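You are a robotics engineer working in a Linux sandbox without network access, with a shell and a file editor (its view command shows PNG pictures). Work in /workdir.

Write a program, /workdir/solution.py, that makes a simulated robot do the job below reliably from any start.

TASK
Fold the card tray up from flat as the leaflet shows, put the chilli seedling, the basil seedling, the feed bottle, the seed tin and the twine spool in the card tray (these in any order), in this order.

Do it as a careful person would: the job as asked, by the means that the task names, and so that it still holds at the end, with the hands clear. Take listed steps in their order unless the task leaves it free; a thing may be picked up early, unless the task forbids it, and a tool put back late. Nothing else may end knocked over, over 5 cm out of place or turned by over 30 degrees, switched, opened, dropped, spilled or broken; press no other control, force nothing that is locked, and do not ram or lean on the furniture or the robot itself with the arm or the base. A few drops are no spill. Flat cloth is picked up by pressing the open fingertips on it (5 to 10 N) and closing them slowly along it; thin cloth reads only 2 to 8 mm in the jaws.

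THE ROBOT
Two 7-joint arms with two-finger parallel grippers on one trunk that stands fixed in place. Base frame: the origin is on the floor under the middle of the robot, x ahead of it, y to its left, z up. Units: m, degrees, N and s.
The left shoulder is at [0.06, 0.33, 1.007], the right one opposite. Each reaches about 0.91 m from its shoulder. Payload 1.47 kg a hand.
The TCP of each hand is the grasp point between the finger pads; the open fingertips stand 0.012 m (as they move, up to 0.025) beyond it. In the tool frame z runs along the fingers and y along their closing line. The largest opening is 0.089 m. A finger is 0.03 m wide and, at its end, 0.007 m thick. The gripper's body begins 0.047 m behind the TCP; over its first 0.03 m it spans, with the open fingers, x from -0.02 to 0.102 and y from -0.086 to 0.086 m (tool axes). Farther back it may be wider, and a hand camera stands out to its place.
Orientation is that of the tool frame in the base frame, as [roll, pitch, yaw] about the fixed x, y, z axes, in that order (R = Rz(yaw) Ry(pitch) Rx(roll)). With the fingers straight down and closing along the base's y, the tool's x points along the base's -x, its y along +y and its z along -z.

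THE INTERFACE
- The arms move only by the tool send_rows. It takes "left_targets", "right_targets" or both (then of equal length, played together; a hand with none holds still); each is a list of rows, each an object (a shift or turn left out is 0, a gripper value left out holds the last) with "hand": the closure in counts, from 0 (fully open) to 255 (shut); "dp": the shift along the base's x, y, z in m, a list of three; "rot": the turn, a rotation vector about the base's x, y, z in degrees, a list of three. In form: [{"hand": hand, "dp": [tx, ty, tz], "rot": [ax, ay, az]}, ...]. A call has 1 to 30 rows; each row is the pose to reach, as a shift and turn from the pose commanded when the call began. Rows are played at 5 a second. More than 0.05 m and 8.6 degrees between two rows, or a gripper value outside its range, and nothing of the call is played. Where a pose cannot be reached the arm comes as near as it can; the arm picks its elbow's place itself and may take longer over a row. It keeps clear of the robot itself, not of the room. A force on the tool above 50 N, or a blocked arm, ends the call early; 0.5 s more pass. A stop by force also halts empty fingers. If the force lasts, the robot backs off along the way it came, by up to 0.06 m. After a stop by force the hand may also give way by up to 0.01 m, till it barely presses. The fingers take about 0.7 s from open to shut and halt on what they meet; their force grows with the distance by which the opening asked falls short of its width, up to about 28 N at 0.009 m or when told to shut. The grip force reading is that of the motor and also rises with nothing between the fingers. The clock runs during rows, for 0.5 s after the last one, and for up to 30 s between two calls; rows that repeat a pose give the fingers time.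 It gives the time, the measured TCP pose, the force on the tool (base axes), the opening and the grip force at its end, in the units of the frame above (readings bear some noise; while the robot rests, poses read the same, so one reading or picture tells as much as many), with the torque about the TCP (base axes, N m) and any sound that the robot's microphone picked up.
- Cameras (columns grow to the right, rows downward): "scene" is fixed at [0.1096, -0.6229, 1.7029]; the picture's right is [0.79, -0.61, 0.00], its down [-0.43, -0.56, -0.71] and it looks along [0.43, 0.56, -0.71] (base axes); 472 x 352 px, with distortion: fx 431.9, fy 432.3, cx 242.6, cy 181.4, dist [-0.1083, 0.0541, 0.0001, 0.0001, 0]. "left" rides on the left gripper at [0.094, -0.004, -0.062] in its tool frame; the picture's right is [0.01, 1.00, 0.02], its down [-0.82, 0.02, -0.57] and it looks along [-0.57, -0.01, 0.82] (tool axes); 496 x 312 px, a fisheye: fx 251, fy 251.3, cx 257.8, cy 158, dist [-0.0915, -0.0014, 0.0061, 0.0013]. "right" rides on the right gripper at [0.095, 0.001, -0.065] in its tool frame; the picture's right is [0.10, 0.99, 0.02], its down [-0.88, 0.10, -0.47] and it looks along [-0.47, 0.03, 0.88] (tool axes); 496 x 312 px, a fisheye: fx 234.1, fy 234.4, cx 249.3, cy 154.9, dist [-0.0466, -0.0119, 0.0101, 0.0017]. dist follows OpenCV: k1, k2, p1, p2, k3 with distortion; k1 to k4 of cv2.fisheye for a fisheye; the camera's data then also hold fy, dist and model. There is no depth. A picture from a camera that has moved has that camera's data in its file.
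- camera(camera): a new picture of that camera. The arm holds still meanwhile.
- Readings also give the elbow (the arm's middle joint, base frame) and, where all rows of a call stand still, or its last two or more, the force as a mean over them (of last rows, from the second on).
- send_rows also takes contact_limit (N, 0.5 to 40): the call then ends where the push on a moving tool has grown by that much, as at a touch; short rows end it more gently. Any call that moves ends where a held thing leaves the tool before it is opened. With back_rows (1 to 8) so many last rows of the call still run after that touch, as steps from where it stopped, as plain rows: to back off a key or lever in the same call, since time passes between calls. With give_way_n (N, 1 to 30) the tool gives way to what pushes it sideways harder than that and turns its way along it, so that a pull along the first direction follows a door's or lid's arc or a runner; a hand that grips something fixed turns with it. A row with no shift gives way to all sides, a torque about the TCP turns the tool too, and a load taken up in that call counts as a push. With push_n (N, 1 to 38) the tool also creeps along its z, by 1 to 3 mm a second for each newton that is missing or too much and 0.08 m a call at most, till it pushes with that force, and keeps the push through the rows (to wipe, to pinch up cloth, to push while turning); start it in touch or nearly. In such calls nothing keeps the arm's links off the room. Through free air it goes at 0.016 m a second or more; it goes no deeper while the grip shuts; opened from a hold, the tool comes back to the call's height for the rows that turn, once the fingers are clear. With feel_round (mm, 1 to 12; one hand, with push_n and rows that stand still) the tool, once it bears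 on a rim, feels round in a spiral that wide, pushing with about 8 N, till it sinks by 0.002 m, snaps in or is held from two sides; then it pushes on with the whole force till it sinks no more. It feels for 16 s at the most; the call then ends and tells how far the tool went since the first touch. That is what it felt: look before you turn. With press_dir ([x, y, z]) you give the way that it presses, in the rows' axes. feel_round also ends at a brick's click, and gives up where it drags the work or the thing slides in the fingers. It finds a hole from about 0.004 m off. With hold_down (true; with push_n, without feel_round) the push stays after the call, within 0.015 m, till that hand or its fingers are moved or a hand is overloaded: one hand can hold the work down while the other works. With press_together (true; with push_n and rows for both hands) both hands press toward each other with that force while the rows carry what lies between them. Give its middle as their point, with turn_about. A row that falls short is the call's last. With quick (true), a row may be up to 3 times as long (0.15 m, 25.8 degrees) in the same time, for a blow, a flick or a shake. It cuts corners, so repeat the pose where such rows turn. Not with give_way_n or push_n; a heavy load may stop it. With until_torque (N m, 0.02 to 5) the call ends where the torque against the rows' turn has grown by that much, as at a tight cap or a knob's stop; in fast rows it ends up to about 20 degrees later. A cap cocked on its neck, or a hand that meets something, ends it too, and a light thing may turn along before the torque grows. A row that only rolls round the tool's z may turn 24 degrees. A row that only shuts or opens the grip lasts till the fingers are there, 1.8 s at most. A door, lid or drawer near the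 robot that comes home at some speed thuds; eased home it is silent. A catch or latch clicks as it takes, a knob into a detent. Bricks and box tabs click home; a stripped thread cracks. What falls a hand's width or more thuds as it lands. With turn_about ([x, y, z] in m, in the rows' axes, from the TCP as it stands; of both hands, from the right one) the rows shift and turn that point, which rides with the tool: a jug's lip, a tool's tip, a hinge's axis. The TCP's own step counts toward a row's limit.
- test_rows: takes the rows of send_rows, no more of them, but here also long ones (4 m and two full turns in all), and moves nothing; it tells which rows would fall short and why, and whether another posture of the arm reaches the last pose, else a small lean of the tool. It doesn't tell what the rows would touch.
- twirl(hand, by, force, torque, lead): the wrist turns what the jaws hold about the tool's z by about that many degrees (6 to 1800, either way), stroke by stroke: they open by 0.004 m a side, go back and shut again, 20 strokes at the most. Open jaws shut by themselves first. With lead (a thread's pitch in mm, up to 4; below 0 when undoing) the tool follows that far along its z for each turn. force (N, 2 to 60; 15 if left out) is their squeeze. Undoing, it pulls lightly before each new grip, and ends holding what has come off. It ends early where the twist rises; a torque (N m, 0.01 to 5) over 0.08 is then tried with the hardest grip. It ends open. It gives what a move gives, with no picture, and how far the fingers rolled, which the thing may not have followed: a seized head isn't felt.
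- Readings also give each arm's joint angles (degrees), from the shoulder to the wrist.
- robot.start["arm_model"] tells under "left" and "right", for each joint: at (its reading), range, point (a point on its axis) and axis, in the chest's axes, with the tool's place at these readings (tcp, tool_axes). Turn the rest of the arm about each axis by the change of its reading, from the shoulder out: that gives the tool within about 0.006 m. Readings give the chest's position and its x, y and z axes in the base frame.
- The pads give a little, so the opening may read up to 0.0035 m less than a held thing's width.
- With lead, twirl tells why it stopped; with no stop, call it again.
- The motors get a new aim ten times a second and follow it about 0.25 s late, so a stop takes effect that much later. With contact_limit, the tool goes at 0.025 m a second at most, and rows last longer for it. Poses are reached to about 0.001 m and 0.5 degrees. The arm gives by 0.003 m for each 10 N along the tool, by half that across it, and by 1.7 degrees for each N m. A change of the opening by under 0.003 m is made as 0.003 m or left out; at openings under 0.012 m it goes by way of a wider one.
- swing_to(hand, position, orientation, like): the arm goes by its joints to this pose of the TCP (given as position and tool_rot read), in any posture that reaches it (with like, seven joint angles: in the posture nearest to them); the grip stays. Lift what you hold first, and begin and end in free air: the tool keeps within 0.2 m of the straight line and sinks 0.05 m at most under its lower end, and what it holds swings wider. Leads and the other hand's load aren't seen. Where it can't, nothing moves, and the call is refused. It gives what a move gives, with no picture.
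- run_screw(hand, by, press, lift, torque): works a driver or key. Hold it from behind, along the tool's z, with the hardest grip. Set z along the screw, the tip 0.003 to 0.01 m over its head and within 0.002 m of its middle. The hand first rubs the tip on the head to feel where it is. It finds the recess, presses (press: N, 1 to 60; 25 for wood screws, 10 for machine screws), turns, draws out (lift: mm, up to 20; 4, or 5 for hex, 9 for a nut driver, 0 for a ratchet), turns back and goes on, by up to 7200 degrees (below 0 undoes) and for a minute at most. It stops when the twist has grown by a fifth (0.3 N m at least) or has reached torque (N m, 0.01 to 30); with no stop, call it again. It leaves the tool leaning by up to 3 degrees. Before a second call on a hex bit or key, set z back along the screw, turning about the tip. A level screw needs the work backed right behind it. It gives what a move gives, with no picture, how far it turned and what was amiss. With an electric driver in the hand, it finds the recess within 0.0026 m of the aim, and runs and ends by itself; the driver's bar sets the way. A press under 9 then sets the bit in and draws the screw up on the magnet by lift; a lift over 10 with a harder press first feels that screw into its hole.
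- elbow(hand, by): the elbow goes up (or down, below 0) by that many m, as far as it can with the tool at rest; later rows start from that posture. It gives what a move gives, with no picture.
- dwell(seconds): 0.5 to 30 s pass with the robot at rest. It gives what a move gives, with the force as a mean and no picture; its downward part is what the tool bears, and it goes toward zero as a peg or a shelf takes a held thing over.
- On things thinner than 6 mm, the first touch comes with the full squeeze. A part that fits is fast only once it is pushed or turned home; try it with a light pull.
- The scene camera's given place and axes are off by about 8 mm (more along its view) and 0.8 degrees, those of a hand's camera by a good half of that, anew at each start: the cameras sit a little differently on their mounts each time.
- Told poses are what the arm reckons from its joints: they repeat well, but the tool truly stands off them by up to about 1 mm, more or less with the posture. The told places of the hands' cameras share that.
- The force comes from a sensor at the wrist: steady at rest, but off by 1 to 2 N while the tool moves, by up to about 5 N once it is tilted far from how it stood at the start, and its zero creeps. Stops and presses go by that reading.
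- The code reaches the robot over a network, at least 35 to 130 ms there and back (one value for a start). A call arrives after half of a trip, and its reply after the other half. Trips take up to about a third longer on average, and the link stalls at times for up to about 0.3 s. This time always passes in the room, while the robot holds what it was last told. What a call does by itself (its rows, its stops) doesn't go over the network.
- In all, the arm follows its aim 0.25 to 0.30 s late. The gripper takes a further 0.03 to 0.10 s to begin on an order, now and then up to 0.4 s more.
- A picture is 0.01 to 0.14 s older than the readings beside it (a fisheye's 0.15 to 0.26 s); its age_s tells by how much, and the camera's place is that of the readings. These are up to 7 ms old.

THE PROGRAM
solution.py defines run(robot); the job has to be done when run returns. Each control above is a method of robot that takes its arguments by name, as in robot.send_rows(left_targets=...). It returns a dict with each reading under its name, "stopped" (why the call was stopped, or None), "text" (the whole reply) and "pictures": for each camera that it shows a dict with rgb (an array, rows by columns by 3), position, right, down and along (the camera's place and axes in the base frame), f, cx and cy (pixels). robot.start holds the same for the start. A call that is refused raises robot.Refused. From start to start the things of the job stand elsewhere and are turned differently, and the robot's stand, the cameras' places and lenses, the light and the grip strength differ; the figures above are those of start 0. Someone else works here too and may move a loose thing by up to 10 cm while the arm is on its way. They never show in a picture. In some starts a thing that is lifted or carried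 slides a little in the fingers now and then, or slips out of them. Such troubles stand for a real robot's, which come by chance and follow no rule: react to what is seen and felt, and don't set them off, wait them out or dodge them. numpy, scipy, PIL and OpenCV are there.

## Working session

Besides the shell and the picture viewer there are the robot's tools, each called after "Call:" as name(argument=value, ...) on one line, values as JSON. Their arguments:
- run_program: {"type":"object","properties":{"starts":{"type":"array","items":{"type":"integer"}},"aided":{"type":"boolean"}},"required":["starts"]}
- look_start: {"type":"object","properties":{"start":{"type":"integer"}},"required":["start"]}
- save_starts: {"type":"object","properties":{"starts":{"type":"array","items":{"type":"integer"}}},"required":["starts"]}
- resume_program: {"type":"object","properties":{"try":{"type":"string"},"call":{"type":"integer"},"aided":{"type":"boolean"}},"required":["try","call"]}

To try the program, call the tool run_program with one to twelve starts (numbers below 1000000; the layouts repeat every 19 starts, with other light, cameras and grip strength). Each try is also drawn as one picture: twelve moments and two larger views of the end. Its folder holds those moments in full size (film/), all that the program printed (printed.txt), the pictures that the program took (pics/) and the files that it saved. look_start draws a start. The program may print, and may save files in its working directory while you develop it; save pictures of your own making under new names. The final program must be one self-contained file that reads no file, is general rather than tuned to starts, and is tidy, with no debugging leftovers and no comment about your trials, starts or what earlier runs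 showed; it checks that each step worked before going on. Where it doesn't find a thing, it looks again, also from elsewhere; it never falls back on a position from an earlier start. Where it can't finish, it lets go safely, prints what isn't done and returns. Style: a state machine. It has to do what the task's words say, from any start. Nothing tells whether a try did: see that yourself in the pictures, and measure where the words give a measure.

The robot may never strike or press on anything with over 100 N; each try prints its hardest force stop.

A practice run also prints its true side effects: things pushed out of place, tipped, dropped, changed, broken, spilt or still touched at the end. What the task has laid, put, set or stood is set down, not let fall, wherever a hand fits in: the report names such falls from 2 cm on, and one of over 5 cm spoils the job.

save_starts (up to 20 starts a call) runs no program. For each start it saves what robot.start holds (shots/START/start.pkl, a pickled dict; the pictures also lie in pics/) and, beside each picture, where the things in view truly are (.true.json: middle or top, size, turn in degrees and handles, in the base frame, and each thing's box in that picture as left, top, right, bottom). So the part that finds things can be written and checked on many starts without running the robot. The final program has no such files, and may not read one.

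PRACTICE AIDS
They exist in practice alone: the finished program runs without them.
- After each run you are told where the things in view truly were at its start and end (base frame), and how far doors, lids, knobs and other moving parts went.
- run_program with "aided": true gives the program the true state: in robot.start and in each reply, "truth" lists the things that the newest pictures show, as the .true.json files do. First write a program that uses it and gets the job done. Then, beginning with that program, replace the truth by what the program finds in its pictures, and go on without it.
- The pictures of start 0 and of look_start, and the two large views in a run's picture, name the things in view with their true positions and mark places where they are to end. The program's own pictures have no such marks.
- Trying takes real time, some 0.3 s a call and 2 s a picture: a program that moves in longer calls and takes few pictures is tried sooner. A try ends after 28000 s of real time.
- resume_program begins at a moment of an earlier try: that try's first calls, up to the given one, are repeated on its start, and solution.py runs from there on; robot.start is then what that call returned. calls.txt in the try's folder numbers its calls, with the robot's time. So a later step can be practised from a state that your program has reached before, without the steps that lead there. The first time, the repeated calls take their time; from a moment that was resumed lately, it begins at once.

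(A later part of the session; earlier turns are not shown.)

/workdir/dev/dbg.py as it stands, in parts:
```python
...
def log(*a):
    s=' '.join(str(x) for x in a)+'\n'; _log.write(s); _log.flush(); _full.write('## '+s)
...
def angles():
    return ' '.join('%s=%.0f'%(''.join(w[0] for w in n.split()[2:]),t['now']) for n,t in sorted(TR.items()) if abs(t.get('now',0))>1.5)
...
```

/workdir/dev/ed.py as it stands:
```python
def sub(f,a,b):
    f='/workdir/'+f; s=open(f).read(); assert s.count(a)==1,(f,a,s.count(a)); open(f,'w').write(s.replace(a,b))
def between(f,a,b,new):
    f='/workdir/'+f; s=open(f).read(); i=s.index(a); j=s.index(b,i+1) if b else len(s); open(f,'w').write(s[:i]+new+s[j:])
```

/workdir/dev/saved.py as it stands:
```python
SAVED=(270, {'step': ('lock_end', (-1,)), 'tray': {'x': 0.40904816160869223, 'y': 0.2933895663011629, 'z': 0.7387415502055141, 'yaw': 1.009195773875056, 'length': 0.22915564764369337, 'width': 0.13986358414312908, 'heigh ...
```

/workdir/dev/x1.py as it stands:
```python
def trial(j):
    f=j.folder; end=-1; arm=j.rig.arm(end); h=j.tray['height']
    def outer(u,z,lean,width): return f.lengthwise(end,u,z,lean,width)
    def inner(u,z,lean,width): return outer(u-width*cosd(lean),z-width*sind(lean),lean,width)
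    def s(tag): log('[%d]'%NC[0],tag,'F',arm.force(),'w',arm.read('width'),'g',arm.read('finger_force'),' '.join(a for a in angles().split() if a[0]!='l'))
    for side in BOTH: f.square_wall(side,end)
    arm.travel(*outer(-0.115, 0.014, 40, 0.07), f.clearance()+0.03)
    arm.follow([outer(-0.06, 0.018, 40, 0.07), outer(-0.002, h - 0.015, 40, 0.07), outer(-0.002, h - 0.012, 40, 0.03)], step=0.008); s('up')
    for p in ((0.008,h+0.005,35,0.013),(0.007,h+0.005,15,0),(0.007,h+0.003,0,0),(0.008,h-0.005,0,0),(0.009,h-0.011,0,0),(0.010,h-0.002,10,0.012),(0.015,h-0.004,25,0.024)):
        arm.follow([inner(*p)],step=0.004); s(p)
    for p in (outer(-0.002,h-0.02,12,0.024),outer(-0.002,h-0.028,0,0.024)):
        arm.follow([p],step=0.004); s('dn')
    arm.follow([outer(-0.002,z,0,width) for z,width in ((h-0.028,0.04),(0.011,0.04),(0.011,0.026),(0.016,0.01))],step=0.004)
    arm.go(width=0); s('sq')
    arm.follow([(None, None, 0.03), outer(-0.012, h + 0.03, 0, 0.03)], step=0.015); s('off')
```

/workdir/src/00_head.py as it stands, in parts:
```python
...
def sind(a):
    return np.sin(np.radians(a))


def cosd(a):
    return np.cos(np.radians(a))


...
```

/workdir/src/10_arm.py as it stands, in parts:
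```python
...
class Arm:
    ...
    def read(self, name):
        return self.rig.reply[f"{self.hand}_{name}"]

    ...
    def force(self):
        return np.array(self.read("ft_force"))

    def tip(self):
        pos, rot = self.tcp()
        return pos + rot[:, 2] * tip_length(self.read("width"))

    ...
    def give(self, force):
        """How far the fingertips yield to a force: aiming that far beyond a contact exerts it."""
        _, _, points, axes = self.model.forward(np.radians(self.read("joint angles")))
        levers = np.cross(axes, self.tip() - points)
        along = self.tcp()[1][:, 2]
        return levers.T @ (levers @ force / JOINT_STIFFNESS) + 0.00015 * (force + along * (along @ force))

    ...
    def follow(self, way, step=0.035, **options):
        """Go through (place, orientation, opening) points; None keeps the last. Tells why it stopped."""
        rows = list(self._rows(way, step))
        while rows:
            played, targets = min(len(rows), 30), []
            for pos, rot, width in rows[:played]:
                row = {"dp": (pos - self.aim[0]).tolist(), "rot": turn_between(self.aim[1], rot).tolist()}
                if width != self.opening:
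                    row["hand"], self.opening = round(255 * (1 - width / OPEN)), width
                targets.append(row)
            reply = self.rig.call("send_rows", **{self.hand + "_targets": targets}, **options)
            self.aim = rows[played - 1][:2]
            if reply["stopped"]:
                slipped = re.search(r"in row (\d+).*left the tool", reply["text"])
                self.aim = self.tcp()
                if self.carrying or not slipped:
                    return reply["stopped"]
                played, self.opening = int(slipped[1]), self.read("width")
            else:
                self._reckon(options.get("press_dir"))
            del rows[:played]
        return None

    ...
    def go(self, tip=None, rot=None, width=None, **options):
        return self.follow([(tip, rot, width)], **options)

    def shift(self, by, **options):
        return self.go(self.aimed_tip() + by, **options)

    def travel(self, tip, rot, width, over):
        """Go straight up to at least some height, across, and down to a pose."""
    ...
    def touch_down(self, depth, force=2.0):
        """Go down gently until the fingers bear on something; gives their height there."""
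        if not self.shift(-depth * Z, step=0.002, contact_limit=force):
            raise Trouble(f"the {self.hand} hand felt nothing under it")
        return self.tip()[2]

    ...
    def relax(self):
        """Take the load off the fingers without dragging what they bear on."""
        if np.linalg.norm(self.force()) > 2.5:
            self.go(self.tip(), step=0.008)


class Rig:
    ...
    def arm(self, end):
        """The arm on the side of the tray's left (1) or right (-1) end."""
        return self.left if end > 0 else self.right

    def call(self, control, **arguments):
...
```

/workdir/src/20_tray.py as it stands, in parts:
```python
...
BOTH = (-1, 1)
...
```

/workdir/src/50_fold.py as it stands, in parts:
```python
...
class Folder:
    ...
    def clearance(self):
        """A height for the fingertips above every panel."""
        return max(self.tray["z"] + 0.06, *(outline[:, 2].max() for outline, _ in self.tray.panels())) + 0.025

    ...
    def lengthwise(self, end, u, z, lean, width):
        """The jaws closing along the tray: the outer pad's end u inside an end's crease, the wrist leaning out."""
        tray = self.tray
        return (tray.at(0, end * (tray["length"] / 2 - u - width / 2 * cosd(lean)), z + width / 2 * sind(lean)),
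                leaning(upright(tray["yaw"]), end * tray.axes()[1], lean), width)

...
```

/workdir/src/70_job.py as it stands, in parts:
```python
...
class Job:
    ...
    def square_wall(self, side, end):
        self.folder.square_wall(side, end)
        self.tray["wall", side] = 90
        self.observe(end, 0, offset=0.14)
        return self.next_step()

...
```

```bash
cd /workdir/dev && python3 - <<'E'
from ed import *
sub('src/10_arm.py',"played, self.opening = int(slipped[1]), self.read(\"width\")","played, self.opening = max(1, int(slipped[1]) - 1), self.read(\"width\")")
sub('dev/x1.py',"((0.008,h+0.005,35,0.013),(0.007,h+0.005,15,0),(0.007,h+0.003,0,0),(0.008,h-0.005,0,0),(0.009,h-0.011,0,0),(0.010,h-0.002,10,0.012),(0.015,h-0.004,25,0.024))",
 "((0.008,h+0.008,35,0.013),(0.006,h+0.009,15,0),(0.006,h+0.003,0,0),(0.006,h-0.005,0,0),(0.007,h-0.011,0,0),(0.010,h-0.002,10,0.012),(0.015,h-0.004,25,0.024))")
sub('dev/x1.py',"arm.follow([inner(*p)],step=0.004); s(p)","arm.follow([inner(*p),(None,None,None)],step=0.004); s(p)")
E
cd /workdir; head -c 60 dev/saved.py; echo; dev/mk dev/saved.py dev/j.py dev/x1.py
```

```text
SAVED=(270, {'step': ('lock_end', (-1,)), 'tray': {'x': 0.40
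```

Call:
resume_program(try="036_start13", call=270, aided=true)

```text
start 13: the program ran to its end; ended at 627 s after 21 calls; force stops 0; side effects: order tray is still touched; picture: runs/045_start13/film.png
truly, at the start (base frame, m): card tray middle [0.363, 0.24, 0.74], turned -112.0 degrees; chilli seedling middle [0.363, -0.068, 0.783], turned 40.0 degrees; card tray inside top [0.367, 0.238, 0.742], turned -112.0 degrees; basil seedling middle [0.4, -0.149, 0.783], turned 53.0 degrees; feed bottle middle [0.537, -0.066, 0.785], turned -114.0 degrees; seed tin middle [0.442, -0.082, 0.767], turned 41.0 degrees; twine spool middle [0.495, -0.152, 0.77], turned -29.0 degrees; parts board middle [0.448, -0.109, 0.743], turned -88.0 degrees; card tray back wall middle [0.454, 0.203, 0.74], turned to 0.0 degrees (shut 90.0, open 0.0); card tray left back ear middle [0.507, 0.335, 0.74], turned to 0.0 degrees (shut 90.0, open 0.0); card tray left outer wall middle [0.418, 0.372, 0.74], turned to 0.0 degrees (shut 90.0, open 0.0); card tray left wall top middle [0.43, 0.401, 0.74], turned to 0.0 degrees (shut 90.0, open 0.0); card tray front wall middle [0.273, 0.278, 0.74], turned to 0.0 degrees (shut 90.0, open 0.0); card tray right back ear middle [0.398, 0.072, 0.74], turned to 0.0 degrees (shut 90.0, open 0.0); card tray right outer wall middle [0.309, 0.108, 0.74], turned to 0.0 degrees (shut 90.0, open 0.0); card tray left inner wall middle [0.441, 0.429, 0.74], turned to 0.0 degrees (shut 90.0, open 0.0)
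truly, at the end (base frame, m): card tray middle [0.409, 0.293, 0.74], turned -89.0 degrees; chilli seedling middle [0.363, -0.068, 0.783], turned 40.0 degrees; card tray inside top [0.413, 0.293, 0.742], turned -89.0 degrees; basil seedling middle [0.4, -0.149, 0.783], turned 53.0 degrees; seed tin middle [0.442, -0.082, 0.767], turned 41.0 degrees; card tray right inner wall middle [0.411, 0.167, 0.804], turned to 64.2 degrees (shut 90.0, open 0.0); card tray left back ear middle [0.447, 0.403, 0.768], turned to 94.2 degrees (shut 90.0, open 0.0); card tray left front ear middle [0.367, 0.401, 0.768], turned to 94.4 degrees (shut 90.0, open 0.0); card tray right wall top middle [0.411, 0.143, 0.787], turned to 36.0 degrees (shut 90.0, open 0.0); card tray right outer wall middle [0.411, 0.161, 0.762], turned to 51.2 degrees (shut 90.0, open 0.0); card tray right front ear middle [0.371, 0.179, 0.768], turned to 87.2 degrees (shut 90.0, open 0.0); card tray right back ear middle [0.451, 0.181, 0.768], turned to 87.3 degrees (shut 90.0, open 0.0); card tray left outer wall middle [0.406, 0.436, 0.74], turned to 0.0 degrees (shut 90.0, open 0.0); card tray back wall middle [0.48, 0.294, 0.768], turned to 87.9 degrees (shut 90.0, open 0.0); card tray front wall middle [0.338, 0.292, 0.768], turned to 87.9 degrees (shut 90.0, open 0.0); card tray left wall top middle [0.406, 0.467, 0.74], turned to -0.0 degrees (shut 90.0, open 0.0)
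truly, parts that move: card tray back wall turns from 90 (shut) to 0 (open) degrees: 0 at the start, 0 to 91.4 on the way, 87.9 at the end; card tray left back ear turns from 90 (shut) to 0 (open) degrees: 0 at the start, 0 to 94.2 on the way, 94.2 at the end; card tray left outer wall turns from 90 (shut) to 0 (open) degrees: 0 at the start, 0 to 0 on the way, 0 at the end; card tray left wall top turns from 90 (shut) to 0 (open) degrees: 0 at the start, 0 to 0 on the way, -0 at the end; card tray front wall turns from 90 (shut) to 0 (open) degrees: 0 at the start, 0 to 91.4 on the way, 87.9 at the end; card tray right back ear turns from 90 (shut) to 0 (open) degrees: 0 at the start, 0 to 116.5 on the way, 87.3 at the end; card tray right outer wall turns from 90 (shut) to 0 (open) degrees: 0 at the start, 0 to 88.4 on the way, 51.2 at the end; card tray left inner wall turns from 90 (shut) to 0 (open) degrees: 0 at the start, 0 to 0 on the way, 0 at the end
```

```bash
cd /workdir; dev/LL 200
```

```text
12:36
[278] up F [ 0.9 -1.5  0.8] w 0.0304 g 0.9 bw=88 fw=87 rbe=90 riw=64 row=88 rwt=36
[279] (0.008, 0.06404804639428943, 35, 0.013) F [ 0.4 -1.1 -0.3] w 0.0137 g 0.9 bw=88 fw=87 rbe=90 riw=64 row=88 rwt=36
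[280] (0.006, 0.06504804639428943, 15, 0) F [ 0.7 -0.3  0.8] w 0.0 g 22.8 bw=88 fw=87 rbe=90 riw=69 row=62 rwt=39
[281] (0.006, 0.059048046394289434, 0, 0) F [ 0.6 -0.5  1. ] w 0.0 g 22.8 bw=88 fw=87 rbe=90 riw=76 row=58 rwt=42
[282] (0.006, 0.051048046394289434, 0, 0) F [-1.8 -3.3 10. ] w 0.0 g 22.8 bw=88 fw=87 rbe=97 riw=77 row=59 rwt=43
[283] (0.007, 0.04504804639428943, 0, 0) F [-4.4 -4.8 18.4] w 0.0 g 21.7 bw=88 fw=88 rbe=110 riw=77 row=61 rwt=42
[284] (0.01, 0.05404804639428943, 10, 0.012) F [-0.5  1.   6.2] w 0.012 g 0.1 bw=88 fw=88 rbe=94 riw=78 row=59 rwt=42
[285] (0.015, 0.052048046394289435, 25, 0.024) F [-0.6 -1.7 10. ] w 0.0265 g 2.9 bw=88 fw=88 rbe=94 riw=77 row=58 rwt=43
[286] dn F [-1.3 -1.8 18.3] w 0.0269 g 3.8 bw=88 fw=88 rbe=115 riw=80 row=62 rwt=40
[287] dn F [-2.3  0.9 28. ] w 0.0304 g 11.0 bw=88 fw=88 rbe=116 riw=85 row=63 rwt=34
[289] sq F [1.2 4.8 9.8] w 0.068 g 7.4 bw=88 fw=88 rbe=86 riw=84 row=52 rwt=37
  [290] right ['stopped in row 5 (right hand): the held thing left the tool
[291] off F [ 0.4 -0.1  0.4] w 0.03 g 0.1 bw=88 fw=88 rbe=87 riw=64 row=51 rwt=36
```

```bash
cd /workdir; cat > dev/x1.py <<'E'
def trial(j):
    f=j.folder; end=-1; arm=j.rig.arm(end); h=j.tray['height']
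    def outer(u,z,lean,width): return f.lengthwise(end,u,z,lean,width)
    def inner(u,z,lean,width): return outer(u-width*cosd(lean),z-width*sind(lean),lean,width)
    def s(tag): log('[%d]'%NC[0],tag,'z%.4f'%(arm.tip()[2]-j.tray['z']),'F',arm.force(),'w',arm.read('width'),'g',arm.read('finger_force'),' '.join(a for a in angles().split() if a[0]!='l'))
    for side in BOTH: f.square_wall(side,end)
    arm.travel(*outer(-0.115, 0.014, 40, 0.07), f.clearance()+0.03)
    arm.follow([outer(-0.06, 0.018, 40, 0.07), outer(-0.002, h - 0.015, 40, 0.07), outer(-0.002, h - 0.012, 40, 0.03)], step=0.008); s('up')
    for p in ((-0.002,h-0.02,12,0.024),(-0.002,h-0.024,0,0.024),(-0.002,h-0.024,0,0.014),(-0.002,h-0.024,0,0.009)):
        arm.follow([outer(*p),(None,None,None)],step=0.004); s(np.array(p))
    for k in range(6):
        arm.shift(-0.005*Z,step=0.003); s('dn')
    arm.relax()
    arm.follow([(None,None,0.04)]+[outer(-0.002,z,0,width) for z,width in ((0.011,0.04),(0.011,0.026),(0.016,0.01))],step=0.004)
    arm.go(width=0); s('sq')
    arm.follow([(None, None, 0.03), outer(-0.012, h + 0.03, 0, 0.03)], step=0.015); s('off')
E
dev/mk dev/saved.py dev/j.py dev/x1.py
```

```text
(no output)
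```

Call:
resume_program(try="036_start13", call=270, aided=true)

```text
start 13: the program ran to its end; ended at 613 s after 23 calls; force stops 1, the hardest at 50 N; side effects: order tray is still touched; picture: runs/046_start13/film.png
truly, at the start (base frame, m): card tray middle [0.363, 0.24, 0.74], turned -112.0 degrees; chilli seedling middle [0.363, -0.068, 0.783], turned 40.0 degrees; card tray inside top [0.367, 0.238, 0.742], turned -112.0 degrees; basil seedling middle [0.4, -0.149, 0.783], turned 53.0 degrees; feed bottle middle [0.537, -0.066, 0.785], turned -114.0 degrees; seed tin middle [0.442, -0.082, 0.767], turned 41.0 degrees; twine spool middle [0.495, -0.152, 0.77], turned -29.0 degrees; parts board middle [0.448, -0.109, 0.743], turned -88.0 degrees; card tray back wall middle [0.454, 0.203, 0.74], turned to 0.0 degrees (shut 90.0, open 0.0); card tray left back ear middle [0.507, 0.335, 0.74], turned to 0.0 degrees (shut 90.0, open 0.0); card tray left outer wall middle [0.418, 0.372, 0.74], turned to 0.0 degrees (shut 90.0, open 0.0); card tray left wall top middle [0.43, 0.401, 0.74], turned to 0.0 degrees (shut 90.0, open 0.0); card tray front wall middle [0.273, 0.278, 0.74], turned to 0.0 degrees (shut 90.0, open 0.0); card tray right back ear middle [0.398, 0.072, 0.74], turned to 0.0 degrees (shut 90.0, open 0.0); card tray right outer wall middle [0.309, 0.108, 0.74], turned to 0.0 degrees (shut 90.0, open 0.0); card tray left inner wall middle [0.441, 0.429, 0.74], turned to 0.0 degrees (shut 90.0, open 0.0)
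truly, at the end (base frame, m): card tray middle [0.409, 0.29, 0.74], turned -89.0 degrees; chilli seedling middle [0.363, -0.068, 0.783], turned 40.0 degrees; card tray inside top [0.413, 0.29, 0.742], turned -89.0 degrees; basil seedling middle [0.4, -0.149, 0.783], turned 53.0 degrees; seed tin middle [0.442, -0.082, 0.767], turned 41.0 degrees; twine spool middle [0.495, -0.152, 0.77], turned -29.0 degrees; card tray right inner wall middle [0.411, 0.167, 0.801], turned to 70.8 degrees (shut 90.0, open 0.0); card tray left back ear middle [0.447, 0.4, 0.768], turned to 94.0 degrees (shut 90.0, open 0.0); card tray left front ear middle [0.366, 0.399, 0.768], turned to 94.2 degrees (shut 90.0, open 0.0); card tray right wall top middle [0.411, 0.141, 0.788], turned to 36.1 degrees (shut 90.0, open 0.0); card tray left outer wall middle [0.406, 0.433, 0.741], turned to 0.6 degrees (shut 90.0, open 0.0); card tray right outer wall middle [0.411, 0.158, 0.762], turned to 52.0 degrees (shut 90.0, open 0.0); card tray right front ear middle [0.37, 0.178, 0.768], turned to 88.9 degrees (shut 90.0, open 0.0); card tray right back ear middle [0.45, 0.179, 0.768], turned to 89.0 degrees (shut 90.0, open 0.0); card tray back wall middle [0.48, 0.292, 0.768], turned to 87.7 degrees (shut 90.0, open 0.0); card tray front wall middle [0.337, 0.289, 0.768], turned to 87.3 degrees (shut 90.0, open 0.0)
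truly, parts that move: card tray back wall turns from 90 (shut) to 0 (open) degrees: 0 at the start, 0 to 91.4 on the way, 87.7 at the end; card tray left back ear turns from 90 (shut) to 0 (open) degrees: 0 at the start, 0 to 94.2 on the way, 94 at the end; card tray left outer wall turns from 90 (shut) to 0 (open) degrees: 0 at the start, 0 to 0.6 on the way, 0.6 at the end; card tray left wall top turns from 90 (shut) to 0 (open) degrees: 0 at the start, 0 to 0 on the way, -0 at the end; card tray front wall turns from 90 (shut) to 0 (open) degrees: 0 at the start, 0 to 91.4 on the way, 87.3 at the end; card tray right back ear turns from 90 (shut) to 0 (open) degrees: 0 at the start, 0 to 90.3 on the way, 89 at the end; card tray right outer wall turns from 90 (shut) to 0 (open) degrees: 0 at the start, 0 to 90.5 on the way, 52 at the end; card tray left inner wall turns from 90 (shut) to 0 (open) degrees: 0 at the start, 0 to 0 on the way, 0 at the end
```

```bash
cd /workdir; dev/LL 200
```

```text
12:38
[278] up z0.0545 F [ 0.9 -1.5  0.8] w 0.0304 g 0.9 bw=88 fw=87 rbe=90 riw=64 row=88 rwt=36
[279] [-0.002  0.036 12.     0.024] z0.0408 F [-0.2 -1.2  2.9] w 0.0229 g 1.7 bw=88 fw=87 rbe=90 riw=89 row=90 rwt=52
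[280] [-0.002  0.032  0.     0.024] z0.0345 F [ 0.7 -1.3  2.8] w 0.0231 g 1.6 bw=88 fw=87 rbe=90 riw=95 row=90 rwt=55
[281] [-0.002  0.032  0.     0.014] z0.0332 F [ 1.1 -1.2  2. ] w 0.0145 g 2.7 bw=88 fw=87 rbe=90 riw=111 row=90 rwt=57
[282] [-0.002  0.032  0.     0.009] z0.0323 F [2.1 0.1 0.3] w 0.0101 g 3.0 bw=88 fw=87 rbe=90 riw=119 row=90 rwt=58
[283] dn z0.0297 F [ 0.7 -1.8  3.7] w 0.0097 g 3.1 bw=88 fw=87 rbe=90 riw=118 row=90 rwt=60
  [284] right ['stopped in row 2 (right hand): the held thing left the tool
[285] dn z0.0240 F [ 1.2 -0.7  2.8] w 0.0097 g 2.1 bw=88 fw=87 rbe=90 riw=118 row=90 rwt=61
[286] dn z0.0183 F [ 1.  -1.2  3. ] w 0.0097 g 1.8 bw=88 fw=87 rbe=90 riw=118 row=90 rwt=62
[287] dn z0.0132 F [ 0.9 -0.4  2.7] w 0.0092 g 1.9 bw=88 fw=87 rbe=90 riw=118 row=90 rwt=62
[288] dn z0.0073 F [ 0.9 -0.2  2.5] w 0.0092 g 2.3 bw=88 fw=87 rbe=90 riw=118 row=90 rwt=62
[289] dn z0.0029 F [ 0.3 -0.4  3.4] w 0.0092 g 1.6 bw=88 fw=87 rbe=90 riw=118 row=90 rwt=62
  [291] right ['stopped in row 21 (left hand): the force on the tool passed its limit at 50 N (the readings are from after the stop)
[292] sq z0.0159 F [1.1 0.1 2.2] w 0.0092 g 27.6 bw=88 fw=87 rbe=90 riw=120 row=90 rwt=59
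[293] off z0.0838 F [ 0.5 -0.5 -0.2] w 0.0304 g 0.0 bw=88 fw=87 rbe=89 riw=71 row=52 rwt=36
```

```bash
cd /workdir; cat > dev/x1.py <<'E'
def trial(j):
    f=j.folder; end=-1; arm=j.rig.arm(end); h=j.tray['height']
    def outer(u,z,lean,width): return f.lengthwise(end,u,z,lean,width)
    def inner(u,z,lean,width): return outer(u-width*cosd(lean),z-width*sind(lean),lean,width)
    def s(tag): log('[%d]'%NC[0],tag,'z%.4f'%(arm.tip()[2]-j.tray['z']),'F',arm.force(),'w',arm.read('width'),'g',arm.read('finger_force'),' '.join(a for a in angles().split() if a[0]!='l'))
    for side in BOTH: f.square_wall(side,end)
    arm.travel(*outer(-0.115, 0.014, 40, 0.07), f.clearance()+0.03)
    arm.follow([outer(-0.06, 0.018, 40, 0.07), outer(-0.002, h - 0.015, 40, 0.07), outer(-0.002, h - 0.012, 40, 0.03)], step=0.008); s('up')
    for p in ((-0.002,h-0.02,12,0.024),(-0.002,h-0.024,0,0.024),(-0.002,h-0.024,0,0.009)):
        arm.follow([outer(*p),(None,None,None)],step=0.004); s(np.array(p))
    arm.go(width=0); s('sq')
    for k in range(6):
        arm.shift(-0.004*Z,step=0.002); s('dn')
    arm.relax()
    arm.follow([(None, None, 0.03), outer(-0.012, h + 0.03, 0, 0.03)], step=0.015); s('off')
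E
dev/mk dev/saved.py dev/j.py dev/x1.py
```

```text
(no output)
```

Call:
resume_program(try="036_start13", call=270, aided=true)

```text
start 13: the program ran to its end; ended at 607 s after 20 calls; force stops 0; side effects: order tray is still touched; picture: runs/047_start13/film.png
truly, at the start (base frame, m): card tray middle [0.363, 0.24, 0.74], turned -112.0 degrees; chilli seedling middle [0.363, -0.068, 0.783], turned 40.0 degrees; card tray inside top [0.367, 0.238, 0.742], turned -112.0 degrees; basil seedling middle [0.4, -0.149, 0.783], turned 53.0 degrees; feed bottle middle [0.537, -0.066, 0.785], turned -114.0 degrees; seed tin middle [0.442, -0.082, 0.767], turned 41.0 degrees; twine spool middle [0.495, -0.152, 0.77], turned -29.0 degrees; parts board middle [0.448, -0.109, 0.743], turned -88.0 degrees; card tray back wall middle [0.454, 0.203, 0.74], turned to 0.0 degrees (shut 90.0, open 0.0); card tray left back ear middle [0.507, 0.335, 0.74], turned to 0.0 degrees (shut 90.0, open 0.0); card tray left outer wall middle [0.418, 0.372, 0.74], turned to 0.0 degrees (shut 90.0, open 0.0); card tray left wall top middle [0.43, 0.401, 0.74], turned to 0.0 degrees (shut 90.0, open 0.0); card tray front wall middle [0.273, 0.278, 0.74], turned to 0.0 degrees (shut 90.0, open 0.0); card tray right back ear middle [0.398, 0.072, 0.74], turned to 0.0 degrees (shut 90.0, open 0.0); card tray right outer wall middle [0.309, 0.108, 0.74], turned to 0.0 degrees (shut 90.0, open 0.0); card tray left inner wall middle [0.441, 0.429, 0.74], turned to 0.0 degrees (shut 90.0, open 0.0)
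truly, at the end (base frame, m): card tray middle [0.409, 0.293, 0.74], turned -89.0 degrees; chilli seedling middle [0.363, -0.068, 0.783], turned 40.0 degrees; card tray inside top [0.413, 0.293, 0.742], turned -89.0 degrees; basil seedling middle [0.4, -0.149, 0.783], turned 53.0 degrees; seed tin middle [0.442, -0.082, 0.767], turned 41.0 degrees; twine spool middle [0.495, -0.152, 0.77], turned -29.0 degrees; card tray right inner wall middle [0.411, 0.17, 0.801], turned to 70.6 degrees (shut 90.0, open 0.0); card tray left back ear middle [0.447, 0.403, 0.768], turned to 94.2 degrees (shut 90.0, open 0.0); card tray left front ear middle [0.367, 0.401, 0.768], turned to 94.4 degrees (shut 90.0, open 0.0); card tray right wall top middle [0.411, 0.144, 0.788], turned to 36.1 degrees (shut 90.0, open 0.0); card tray right outer wall middle [0.411, 0.161, 0.762], turned to 52.0 degrees (shut 90.0, open 0.0); card tray left outer wall middle [0.406, 0.436, 0.74], turned to 0.0 degrees (shut 90.0, open 0.0); card tray right front ear middle [0.371, 0.18, 0.768], turned to 88.6 degrees (shut 90.0, open 0.0); card tray right back ear middle [0.451, 0.182, 0.768], turned to 88.7 degrees (shut 90.0, open 0.0); card tray back wall middle [0.48, 0.294, 0.768], turned to 87.8 degrees (shut 90.0, open 0.0); card tray front wall middle [0.338, 0.292, 0.768], turned to 87.4 degrees (shut 90.0, open 0.0)
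truly, parts that move: card tray back wall turns from 90 (shut) to 0 (open) degrees: 0 at the start, 0 to 91.4 on the way, 87.8 at the end; card tray left back ear turns from 90 (shut) to 0 (open) degrees: 0 at the start, 0 to 94.2 on the way, 94.2 at the end; card tray left outer wall turns from 90 (shut) to 0 (open) degrees: 0 at the start, 0 to 0 on the way, 0 at the end; card tray left wall top turns from 90 (shut) to 0 (open) degrees: 0 at the start, 0 to 0 on the way, -0 at the end; card tray front wall turns from 90 (shut) to 0 (open) degrees: 0 at the start, 0 to 91.4 on the way, 87.4 at the end; card tray right back ear turns from 90 (shut) to 0 (open) degrees: 0 at the start, 0 to 90.3 on the way, 88.7 at the end; card tray right outer wall turns from 90 (shut) to 0 (open) degrees: 0 at the start, 0 to 90.5 on the way, 52 at the end; card tray left inner wall turns from 90 (shut) to 0 (open) degrees: 0 at the start, 0 to 0 on the way, 0 at the end
```

```bash
cd /workdir; dev/LL 200
```

```text
12:41
[278] up z0.0545 F [ 0.9 -1.5  0.8] w 0.0304 g 0.9 bw=88 fw=87 rbe=90 riw=64 row=88 rwt=36
[279] [-0.002  0.036 12.     0.024] z0.0408 F [-0.2 -1.2  2.9] w 0.0229 g 1.7 bw=88 fw=87 rbe=90 riw=89 row=90 rwt=52
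[280] [-0.002  0.032  0.     0.024] z0.0345 F [ 0.7 -1.3  2.8] w 0.0231 g 1.6 bw=88 fw=87 rbe=90 riw=95 row=90 rwt=55
[281] [-0.002  0.032  0.     0.009] z0.0331 F [2.9 1.3 0.5] w 0.0101 g 3.2 bw=88 fw=87 rbe=90 riw=120 row=90 rwt=57
[282] sq z0.0329 F [1.8 0.6 1.8] w 0.0092 g 24.2 bw=88 fw=87 rbe=90 riw=121 row=90 rwt=58
[283] dn z0.0328 F [-0.6 -2.7  8.6] w 0.0092 g 23.8 bw=88 fw=87 rbe=90 riw=120 row=90 rwt=59
[284] dn z0.0328 F [-2.6 -6.2 15.2] w 0.0092 g 23.8 bw=88 fw=87 rbe=90 riw=120 row=90 rwt=59
[285] dn z0.0327 F [-5.3 -9.6 21.7] w 0.0092 g 24.0 bw=88 fw=87 rbe=90 riw=120 row=90 rwt=60
[286] dn z0.0326 F [ -7.7 -13.   28.3] w 0.0092 g 24.2 bw=88 fw=87 rbe=90 riw=119 row=90 rwt=60
[287] dn z0.0294 F [ -7.3 -13.2  29.1] w 0.0092 g 24.1 bw=88 fw=87 rbe=90 riw=119 row=90 rwt=61
[288] dn z0.0260 F [ -5.6 -12.7  29.6] w 0.0092 g 24.3 bw=88 fw=87 rbe=90 riw=119 row=90 rwt=61
[290] off z0.0859 F [ 0.5 -0.2  0.1] w 0.0296 g 0.2 bw=88 fw=87 rbe=89 riw=71 row=52 rwt=36
```

```bash
cd /workdir; cat > dev/x1.py <<'E'
def trial(j):
    f=j.folder; end=-1; arm=j.rig.arm(end); h=j.tray['height']
    def outer(u,z,lean,width): return f.lengthwise(end,u,z,lean,width)
    def inner(u,z,lean,width): return outer(u-width*cosd(lean),z-width*sind(lean),lean,width)
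    def s(tag): log('[%d]'%NC[0],tag,'z%.4f'%(arm.tip()[2]-j.tray['z']),'F',arm.force(),'w',arm.read('width'),'g',arm.read('finger_force'),' '.join(a for a in angles().split() if a[0]!='l'))
    for side in BOTH: f.square_wall(side,end)
    arm.travel(*outer(-0.115, 0.014, 40, 0.07), f.clearance()+0.03)
    arm.follow([outer(-0.06, 0.018, 40, 0.07), outer(-0.002, h - 0.015, 40, 0.07), outer(-0.002, h - 0.015, 60, 0.03)], step=0.008); s('up')
    arm.touch_down(0.02); s('touch')
    for force in (12,20,20,25):
        arm.go(arm.tip()+arm.give(-force*Z),step=0.003); s(force)
    j.rig.call('dwell',seconds=3); s('dwell')
    arm.relax()
    for p in ((-0.002,h-0.017,60,0.03),(-0.002,h-0.02,12,0.024),(-0.002,h-0.028,0,0.024),(-0.002,h-0.028,0,0.04),(-0.002,0.011,0,0.04),(-0.002,0.011,0,0.026),(-0.002,0.016,0,0.01)):
        arm.follow([outer(*p),(None,None,None)],step=0.004); s(np.array(p))
    arm.go(width=0); s('sq')
    arm.follow([(None, None, 0.03), outer(-0.012, h + 0.03, 0, 0.03)], step=0.015); s('off')
E
dev/mk dev/saved.py dev/j.py dev/x1.py
```

```text
(no output)
```

Call:
resume_program(try="036_start13", call=270, aided=true)

```text
start 13: the program ran to its end; ended at 618 s after 25 calls; force stops 0; side effects: order tray is still touched; picture: runs/048_start13/film.png
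truly, at the start (base frame, m): card tray middle [0.363, 0.24, 0.74], turned -112.0 degrees; chilli seedling middle [0.363, -0.068, 0.783], turned 40.0 degrees; card tray inside top [0.367, 0.238, 0.742], turned -112.0 degrees; basil seedling middle [0.4, -0.149, 0.783], turned 53.0 degrees; feed bottle middle [0.537, -0.066, 0.785], turned -114.0 degrees; seed tin middle [0.442, -0.082, 0.767], turned 41.0 degrees; twine spool middle [0.495, -0.152, 0.77], turned -29.0 degrees; parts board middle [0.448, -0.109, 0.743], turned -88.0 degrees; card tray back wall middle [0.454, 0.203, 0.74], turned to 0.0 degrees (shut 90.0, open 0.0); card tray left back ear middle [0.507, 0.335, 0.74], turned to 0.0 degrees (shut 90.0, open 0.0); card tray left outer wall middle [0.418, 0.372, 0.74], turned to 0.0 degrees (shut 90.0, open 0.0); card tray left wall top middle [0.43, 0.401, 0.74], turned to 0.0 degrees (shut 90.0, open 0.0); card tray front wall middle [0.273, 0.278, 0.74], turned to 0.0 degrees (shut 90.0, open 0.0); card tray right back ear middle [0.398, 0.072, 0.74], turned to 0.0 degrees (shut 90.0, open 0.0); card tray right outer wall middle [0.309, 0.108, 0.74], turned to 0.0 degrees (shut 90.0, open 0.0); card tray left inner wall middle [0.441, 0.429, 0.74], turned to 0.0 degrees (shut 90.0, open 0.0)
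truly, at the end (base frame, m): card tray middle [0.408, 0.293, 0.74], turned -89.0 degrees; chilli seedling middle [0.363, -0.068, 0.783], turned 40.0 degrees; card tray inside top [0.413, 0.293, 0.742], turned -89.0 degrees; basil seedling middle [0.4, -0.149, 0.783], turned 53.0 degrees; seed tin middle [0.442, -0.082, 0.767], turned 41.0 degrees; twine spool middle [0.495, -0.152, 0.77], turned -29.0 degrees; card tray right inner wall middle [0.411, 0.169, 0.802], turned to 68.3 degrees (shut 90.0, open 0.0); card tray left back ear middle [0.447, 0.403, 0.768], turned to 94.2 degrees (shut 90.0, open 0.0); card tray left front ear middle [0.366, 0.401, 0.768], turned to 94.4 degrees (shut 90.0, open 0.0); card tray right wall top middle [0.411, 0.144, 0.788], turned to 36.1 degrees (shut 90.0, open 0.0); card tray left outer wall middle [0.406, 0.436, 0.74], turned to 0.1 degrees (shut 90.0, open 0.0); card tray right outer wall middle [0.411, 0.161, 0.762], turned to 51.8 degrees (shut 90.0, open 0.0); card tray right front ear middle [0.37, 0.18, 0.768], turned to 88.6 degrees (shut 90.0, open 0.0); card tray right back ear middle [0.45, 0.182, 0.768], turned to 88.6 degrees (shut 90.0, open 0.0); card tray back wall middle [0.479, 0.294, 0.768], turned to 87.7 degrees (shut 90.0, open 0.0); card tray front wall middle [0.337, 0.292, 0.768], turned to 87.3 degrees (shut 90.0, open 0.0)
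truly, parts that move: card tray back wall turns from 90 (shut) to 0 (open) degrees: 0 at the start, 0 to 91.4 on the way, 87.7 at the end; card tray left back ear turns from 90 (shut) to 0 (open) degrees: 0 at the start, 0 to 94.2 on the way, 94.2 at the end; card tray left outer wall turns from 90 (shut) to 0 (open) degrees: 0 at the start, 0 to 0.1 on the way, 0.1 at the end; card tray left wall top turns from 90 (shut) to 0 (open) degrees: 0 at the start, 0 to 0 on the way, -0 at the end; card tray front wall turns from 90 (shut) to 0 (open) degrees: 0 at the start, 0 to 91.4 on the way, 87.3 at the end; card tray right back ear turns from 90 (shut) to 0 (open) degrees: 0 at the start, 0 to 90.6 on the way, 88.6 at the end; card tray right outer wall turns from 90 (shut) to 0 (open) degrees: 0 at the start, 0 to 90.5 on the way, 51.8 at the end; card tray left inner wall turns from 90 (shut) to 0 (open) degrees: 0 at the start, 0 to 0 on the way, 0 at the end
```

```bash
cd /workdir; dev/LL 200
```

```text
12:43
[278] up z0.0543 F [-0.1 -1.1 -0.6] w 0.03 g 1.3 bw=88 fw=87 rbe=91 riw=64 row=88 rwt=36
[279] touch z0.0527 F [ 1.1 -1.6 -0.9] w 0.03 g 1.1 bw=88 fw=87 rbe=91 riw=64 row=87 rwt=36
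[280] 12 z0.0478 F [ 0.2 -1.1  2.1] w 0.03 g 1.1 bw=88 fw=87 rbe=91 riw=65 row=86 rwt=39
[281] 20 z0.0410 F [ 0.6 -1.1  7.5] w 0.0313 g 3.6 bw=88 fw=87 rbe=90 riw=79 row=82 rwt=50
[282] 20 z0.0399 F [ 1.5 -0.6 14.4] w 0.0323 g 6.6 bw=88 fw=87 rbe=90 riw=79 row=82 rwt=50
[283] 25 z0.0393 F [ 0.7 -2.6 19.8] w 0.0332 g 8.8 bw=88 fw=87 rbe=90 riw=78 row=82 rwt=51
[284] dwell z0.0392 F [ 0.8 -2.1 19.6] w 0.0336 g 9.3 bw=88 fw=87 rbe=89 riw=76 row=82 rwt=53
  [286] right ['stopped in row 5 (right hand): the held thing left the tool
[287] [-0.002  0.039 60.     0.03 ] z0.0525 F [-0.1 -1.5  0.8] w 0.0296 g 0.2 bw=88 fw=87 rbe=90 riw=64 row=89 rwt=36
[288] [-0.002  0.036 12.     0.024] z0.0402 F [-0.2 -1.8  3. ] w 0.0231 g 2.0 bw=88 fw=87 rbe=90 riw=91 row=89 rwt=50
[289] [-0.002  0.028  0.     0.024] z0.0296 F [ 0.2 -1.8  2.9] w 0.0231 g 1.6 bw=88 fw=87 rbe=90 riw=98 row=90 rwt=56
[290] [-0.002  0.028  0.     0.04 ] z0.0282 F [ 0.3 -1.6  0.6] w 0.0407 g 1.2 bw=88 fw=87 rbe=90 riw=87 row=89 rwt=49
[291] [-0.002  0.011  0.     0.04 ] z0.0113 F [ 0.5 -0.6  1.4] w 0.0407 g 1.1 bw=88 fw=87 rbe=90 riw=92 row=88 rwt=51
[292] [-0.002  0.011  0.     0.026] z0.0099 F [ 1.3 -1.3  0.4] w 0.0265 g 2.4 bw=88 fw=87 rbe=90 riw=110 row=89 rwt=50
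[293] [-0.002  0.016  0.     0.01 ] z0.0165 F [ 0.5 -1.1 -2.2] w 0.0111 g 2.8 bw=88 fw=87 rbe=90 riw=118 row=90 rwt=58
[294] sq z0.0164 F [-1.  -2.9  1.1] w 0.0092 g 20.8 bw=88 fw=87 rbe=90 riw=120 row=90 rwt=59
[295] off z0.0863 F [ 0.6  0.1 -0.2] w 0.0296 g 0.0 bw=88 fw=87 rbe=89 riw=68 row=52 rwt=36
```

```bash
cd /workdir/dev && python3 - <<'E'
from ed import *
between('dev/x1.py',"    arm.touch_down(0.02)","    j.rig.call('dwell'","""    goal=outer(-0.001,h-0.027,60,0.03)[0]
    for k in range(6):
        arm.go(goal-arm.give(arm.force()),step=0.003); s(k)
""")
E
cd ..; dev/mk dev/saved.py dev/j.py dev/x1.py
```

```text
(no output)
```

Call:
resume_program(try="036_start13", call=270, aided=true)

```text
start 13: the program ran to its end; ended at 618 s after 26 calls; force stops 0; side effects: order tray is still touched; picture: runs/049_start13/film.png
truly, at the start (base frame, m): card tray middle [0.363, 0.24, 0.74], turned -112.0 degrees; chilli seedling middle [0.363, -0.068, 0.783], turned 40.0 degrees; card tray inside top [0.367, 0.238, 0.742], turned -112.0 degrees; basil seedling middle [0.4, -0.149, 0.783], turned 53.0 degrees; feed bottle middle [0.537, -0.066, 0.785], turned -114.0 degrees; seed tin middle [0.442, -0.082, 0.767], turned 41.0 degrees; twine spool middle [0.495, -0.152, 0.77], turned -29.0 degrees; parts board middle [0.448, -0.109, 0.743], turned -88.0 degrees; card tray back wall middle [0.454, 0.203, 0.74], turned to 0.0 degrees (shut 90.0, open 0.0); card tray left back ear middle [0.507, 0.335, 0.74], turned to 0.0 degrees (shut 90.0, open 0.0); card tray left outer wall middle [0.418, 0.372, 0.74], turned to 0.0 degrees (shut 90.0, open 0.0); card tray left wall top middle [0.43, 0.401, 0.74], turned to 0.0 degrees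 (shut 90.0, open 0.0); card tray front wall middle [0.273, 0.278, 0.74], turned to 0.0 degrees (shut 90.0, open 0.0); card tray right back ear middle [0.398, 0.072, 0.74], turned to 0.0 degrees (shut 90.0, open 0.0); card tray right outer wall middle [0.309, 0.108, 0.74], turned to 0.0 degrees (shut 90.0, open 0.0); card tray left inner wall middle [0.441, 0.429, 0.74], turned to 0.0 degrees (shut 90.0, open 0.0)
truly, at the end (base frame, m): card tray middle [0.409, 0.293, 0.74], turned -89.0 degrees; chilli seedling middle [0.363, -0.068, 0.783], turned 40.0 degrees; card tray inside top [0.413, 0.293, 0.742], turned -89.0 degrees; basil seedling middle [0.4, -0.149, 0.783], turned 53.0 degrees; seed tin middle [0.442, -0.082, 0.767], turned 41.0 degrees; twine spool middle [0.495, -0.152, 0.77], turned -29.0 degrees; card tray right inner wall middle [0.411, 0.169, 0.802], turned to 68.1 degrees (shut 90.0, open 0.0); card tray left back ear middle [0.447, 0.403, 0.768], turned to 94.2 degrees (shut 90.0, open 0.0); card tray left front ear middle [0.366, 0.401, 0.768], turned to 94.4 degrees (shut 90.0, open 0.0); card tray right wall top middle [0.411, 0.144, 0.788], turned to 36.1 degrees (shut 90.0, open 0.0); card tray left outer wall middle [0.406, 0.436, 0.74], turned to 0.0 degrees (shut 90.0, open 0.0); card tray right outer wall middle [0.411, 0.161, 0.762], turned to 52.0 degrees (shut 90.0, open 0.0); card tray right front ear middle [0.37, 0.181, 0.768], turned to 88.5 degrees (shut 90.0, open 0.0); card tray right back ear middle [0.45, 0.182, 0.768], turned to 88.7 degrees (shut 90.0, open 0.0); card tray back wall middle [0.48, 0.294, 0.768], turned to 87.7 degrees (shut 90.0, open 0.0); card tray front wall middle [0.337, 0.292, 0.768], turned to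 87.3 degrees (shut 90.0, open 0.0)
truly, parts that move: card tray back wall turns from 90 (shut) to 0 (open) degrees: 0 at the start, 0 to 91.4 on the way, 87.7 at the end; card tray left back ear turns from 90 (shut) to 0 (open) degrees: 0 at the start, 0 to 94.2 on the way, 94.2 at the end; card tray left outer wall turns from 90 (shut) to 0 (open) degrees: 0 at the start, 0 to 0 on the way, 0 at the end; card tray left wall top turns from 90 (shut) to 0 (open) degrees: 0 at the start, 0 to 0 on the way, -0 at the end; card tray front wall turns from 90 (shut) to 0 (open) degrees: 0 at the start, 0 to 91.4 on the way, 87.3 at the end; card tray right back ear turns from 90 (shut) to 0 (open) degrees: 0 at the start, 0 to 90.8 on the way, 88.7 at the end; card tray right outer wall turns from 90 (shut) to 0 (open) degrees: 0 at the start, 0 to 90.5 on the way, 52 at the end; card tray left inner wall turns from 90 (shut) to 0 (open) degrees: 0 at the start, 0 to 0 on the way, 0 at the end
```

```bash
cd /workdir; dev/LL 200
```

```text
13:11
[278] up z0.0548 F [ 1.1 -1.7 -1. ] w 0.0304 g 1.4 bw=88 fw=87 rbe=91 riw=64 row=88 rwt=36
[279] 0 z0.0463 F [ 0.5 -4.8  5.3] w 0.0313 g 3.1 bw=88 fw=87 rbe=91 riw=72 row=90 rwt=39
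[280] 1 z0.0445 F [ 0.2 -5.6  7. ] w 0.0323 g 5.1 bw=88 fw=87 rbe=91 riw=77 row=90 rwt=43
[281] 2 z0.0441 F [ 1.1 -6.6  8.2] w 0.0328 g 5.7 bw=88 fw=87 rbe=91 riw=77 row=90 rwt=45
[282] 3 z0.0437 F [ 1.2 -6.8  8.9] w 0.0328 g 6.2 bw=88 fw=87 rbe=91 riw=77 row=90 rwt=45
[283] 4 z0.0435 F [ 1.  -7.3 10.1] w 0.0336 g 6.7 bw=88 fw=87 rbe=91 riw=77 row=90 rwt=47
[284] 5 z0.0433 F [ 1.8 -8.3 10.4] w 0.0336 g 7.2 bw=88 fw=87 rbe=91 riw=77 row=90 rwt=48
[285] dwell z0.0433 F [ 1.8 -8.2 10.3] w 0.0336 g 7.4 bw=88 fw=87 rbe=91 riw=77 row=90 rwt=48
  [287] right ['stopped in row 4 (right hand): the held thing left the tool
[288] [-0.002  0.039 60.     0.03 ] z0.0523 F [ 0.4 -1.3 -0.1] w 0.03 g 0.3 bw=88 fw=87 rbe=91 riw=64 row=87 rwt=36
[289] [-0.002  0.036 12.     0.024] z0.0403 F [ 0.1 -1.3  2.6] w 0.0216 g 2.0 bw=88 fw=87 rbe=91 riw=91 row=90 rwt=53
[290] [-0.002  0.028  0.     0.024] z0.0290 F [-0.1 -1.8  3.3] w 0.0229 g 2.2 bw=88 fw=87 rbe=90 riw=100 row=90 rwt=56
[291] [-0.002  0.028  0.     0.04 ] z0.0283 F [ 0.  -1.2  0.3] w 0.0403 g 0.6 bw=88 fw=87 rbe=90 riw=87 row=89 rwt=49
[292] [-0.002  0.011  0.     0.04 ] z0.0112 F [ 0.6 -0.7  0.8] w 0.0403 g 0.6 bw=88 fw=87 rbe=90 riw=93 row=89 rwt=51
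[293] [-0.002  0.011  0.     0.026] z0.0101 F [3.1 0.3 0.4] w 0.0269 g 2.3 bw=88 fw=87 rbe=90 riw=109 row=89 rwt=51
[294] [-0.002  0.016  0.     0.01 ] z0.0168 F [-0.3 -0.1 -1.9] w 0.0101 g 2.4 bw=88 fw=87 rbe=90 riw=119 row=90 rwt=59
[295] sq z0.0167 F [ 0.  -0.6  1. ] w 0.0092 g 25.8 bw=88 fw=87 rbe=90 riw=120 row=90 rwt=60
[296] off z0.0863 F [ 0.6 -0.1  0.2] w 0.0296 g 0.1 bw=88 fw=87 rbe=89 riw=68 row=52 rwt=36
```

```bash
cd /workdir; cat > dev/x1.py <<'E'
def trial(j):
    f=j.folder; end=-1; arm=j.rig.arm(end); h=j.tray['height']
    def outer(u,z,lean,width): return f.lengthwise(end,u,z,lean,width)
    def inner(u,z,lean,width): return outer(u-width*cosd(lean),z-width*sind(lean),lean,width)
    def s(tag): log('[%d]'%NC[0],tag,'z%.4f'%(arm.tip()[2]-j.tray['z']-h),'F',arm.force(),'w',arm.read('width'),'g',arm.read('finger_force'),' '.join(a for a in angles().split() if a[0]!='l'))
    for side in BOTH: f.square_wall(side,end)
    arm.travel(*outer(-0.08, 0.02, 0, 0), f.clearance()+0.03)
    arm.follow([outer(-0.04, 0.025, 0, 0), outer(-0.009, h - 0.012, 0, 0)], step=0.008); s('up')
    for p in ((-0.008,h+0.002),(-0.003,h+0.006),(0.004,h+0.0045)):
        arm.follow([outer(*p,0,0)],step=0.003); s(np.array(p))
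    for force in (12,22):
        arm.go(outer(0.004,h+0.003,0,0)[0]+arm.give(-force*Z),step=0.003); s(force)
    j.rig.call('dwell',seconds=3); s('dwell')
    for p in ((0.004,h+0.003,0,0),(-0.004,h-0.005,25,0.018),(-0.006,h-0.014,25,0.024),(-0.002,h-0.02,12,0.024),(-0.002,h-0.028,0,0.024),(-0.002,h-0.028,0,0.04),(-0.002,0.011,0,0.04),(-0.002,0.011,0,0.026),(-0.002,0.016,0,0.01)):
        arm.follow([outer(*p),(None,None,None)],step=0.004); s(np.array(p))
    arm.go(width=0); s('sq')
    arm.follow([(None, None, 0.03), outer(-0.012, h + 0.03, 0, 0.03)], step=0.015); s('off')
E
dev/mk dev/saved.py dev/j.py dev/x1.py
```

```text
(no output)
```

Call:
resume_program(try="036_start13", call=270, aided=true)

```text
start 13: the program ran to its end; ended at 618 s after 25 calls; force stops 1, the hardest at 50 N; side effects: order tray is still touched; picture: runs/050_start13/film.png
truly, at the start (base frame, m): card tray middle [0.363, 0.24, 0.74], turned -112.0 degrees; chilli seedling middle [0.363, -0.068, 0.783], turned 40.0 degrees; card tray inside top [0.367, 0.238, 0.742], turned -112.0 degrees; basil seedling middle [0.4, -0.149, 0.783], turned 53.0 degrees; feed bottle middle [0.537, -0.066, 0.785], turned -114.0 degrees; seed tin middle [0.442, -0.082, 0.767], turned 41.0 degrees; twine spool middle [0.495, -0.152, 0.77], turned -29.0 degrees; parts board middle [0.448, -0.109, 0.743], turned -88.0 degrees; card tray back wall middle [0.454, 0.203, 0.74], turned to 0.0 degrees (shut 90.0, open 0.0); card tray left back ear middle [0.507, 0.335, 0.74], turned to 0.0 degrees (shut 90.0, open 0.0); card tray left outer wall middle [0.418, 0.372, 0.74], turned to 0.0 degrees (shut 90.0, open 0.0); card tray left wall top middle [0.43, 0.401, 0.74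], turned to 0.0 degrees (shut 90.0, open 0.0); card tray front wall middle [0.273, 0.278, 0.74], turned to 0.0 degrees (shut 90.0, open 0.0); card tray right back ear middle [0.398, 0.072, 0.74], turned to 0.0 degrees (shut 90.0, open 0.0); card tray right outer wall middle [0.309, 0.108, 0.74], turned to 0.0 degrees (shut 90.0, open 0.0); card tray left inner wall middle [0.441, 0.429, 0.74], turned to 0.0 degrees (shut 90.0, open 0.0)
truly, at the end (base frame, m): card tray middle [0.411, 0.349, 0.74], turned -88.0 degrees; chilli seedling middle [0.363, -0.068, 0.783], turned 40.0 degrees; card tray inside top [0.415, 0.349, 0.742], turned -88.0 degrees; basil seedling middle [0.4, -0.149, 0.783], turned 53.0 degrees; seed tin middle [0.442, -0.082, 0.767], turned 41.0 degrees; card tray right inner wall middle [0.415, 0.224, 0.804], turned to 64.1 degrees (shut 90.0, open 0.0); card tray right wall top middle [0.415, 0.2, 0.788], turned to 36.0 degrees (shut 90.0, open 0.0); card tray front wall middle [0.34, 0.347, 0.768], turned to 87.0 degrees (shut 90.0, open 0.0); card tray back wall middle [0.482, 0.351, 0.768], turned to 87.3 degrees (shut 90.0, open 0.0); card tray right outer wall middle [0.415, 0.217, 0.762], turned to 52.0 degrees (shut 90.0, open 0.0); card tray right front ear middle [0.374, 0.238, 0.769], turned to 93.3 degrees (shut 90.0, open 0.0); card tray right back ear middle [0.454, 0.24, 0.768], turned to 91.8 degrees (shut 90.0, open 0.0); card tray left front ear middle [0.368, 0.457, 0.769], turned to 93.6 degrees (shut 90.0, open 0.0); card tray left back ear middle [0.448, 0.459, 0.768], turned to 93.4 degrees (shut 90.0, open 0.0); card tray left outer wall middle [0.407, 0.491, 0.74], turned to 0.0 degrees (shut 90.0, open 0.0); card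 tray left wall top middle [0.407, 0.523, 0.74], turned to -0.0 degrees (shut 90.0, open 0.0)
truly, parts that move: card tray back wall turns from 90 (shut) to 0 (open) degrees: 0 at the start, 0 to 91.4 on the way, 87.3 at the end; card tray left back ear turns from 90 (shut) to 0 (open) degrees: 0 at the start, 0 to 94.2 on the way, 93.4 at the end; card tray left outer wall turns from 90 (shut) to 0 (open) degrees: 0 at the start, 0 to 0.6 on the way, 0 at the end; card tray left wall top turns from 90 (shut) to 0 (open) degrees: 0 at the start, -0.1 to 0 on the way, -0 at the end; card tray front wall turns from 90 (shut) to 0 (open) degrees: 0 at the start, 0 to 91.4 on the way, 87 at the end; card tray right back ear turns from 90 (shut) to 0 (open) degrees: 0 at the start, 0 to 98.7 on the way, 91.8 at the end; card tray right outer wall turns from 90 (shut) to 0 (open) degrees: 0 at the start, 0 to 90.7 on the way, 52 at the end; card tray left inner wall turns from 90 (shut) to 0 (open) degrees: 0 at the start, 0 to 0 on the way, 0 at the end
```

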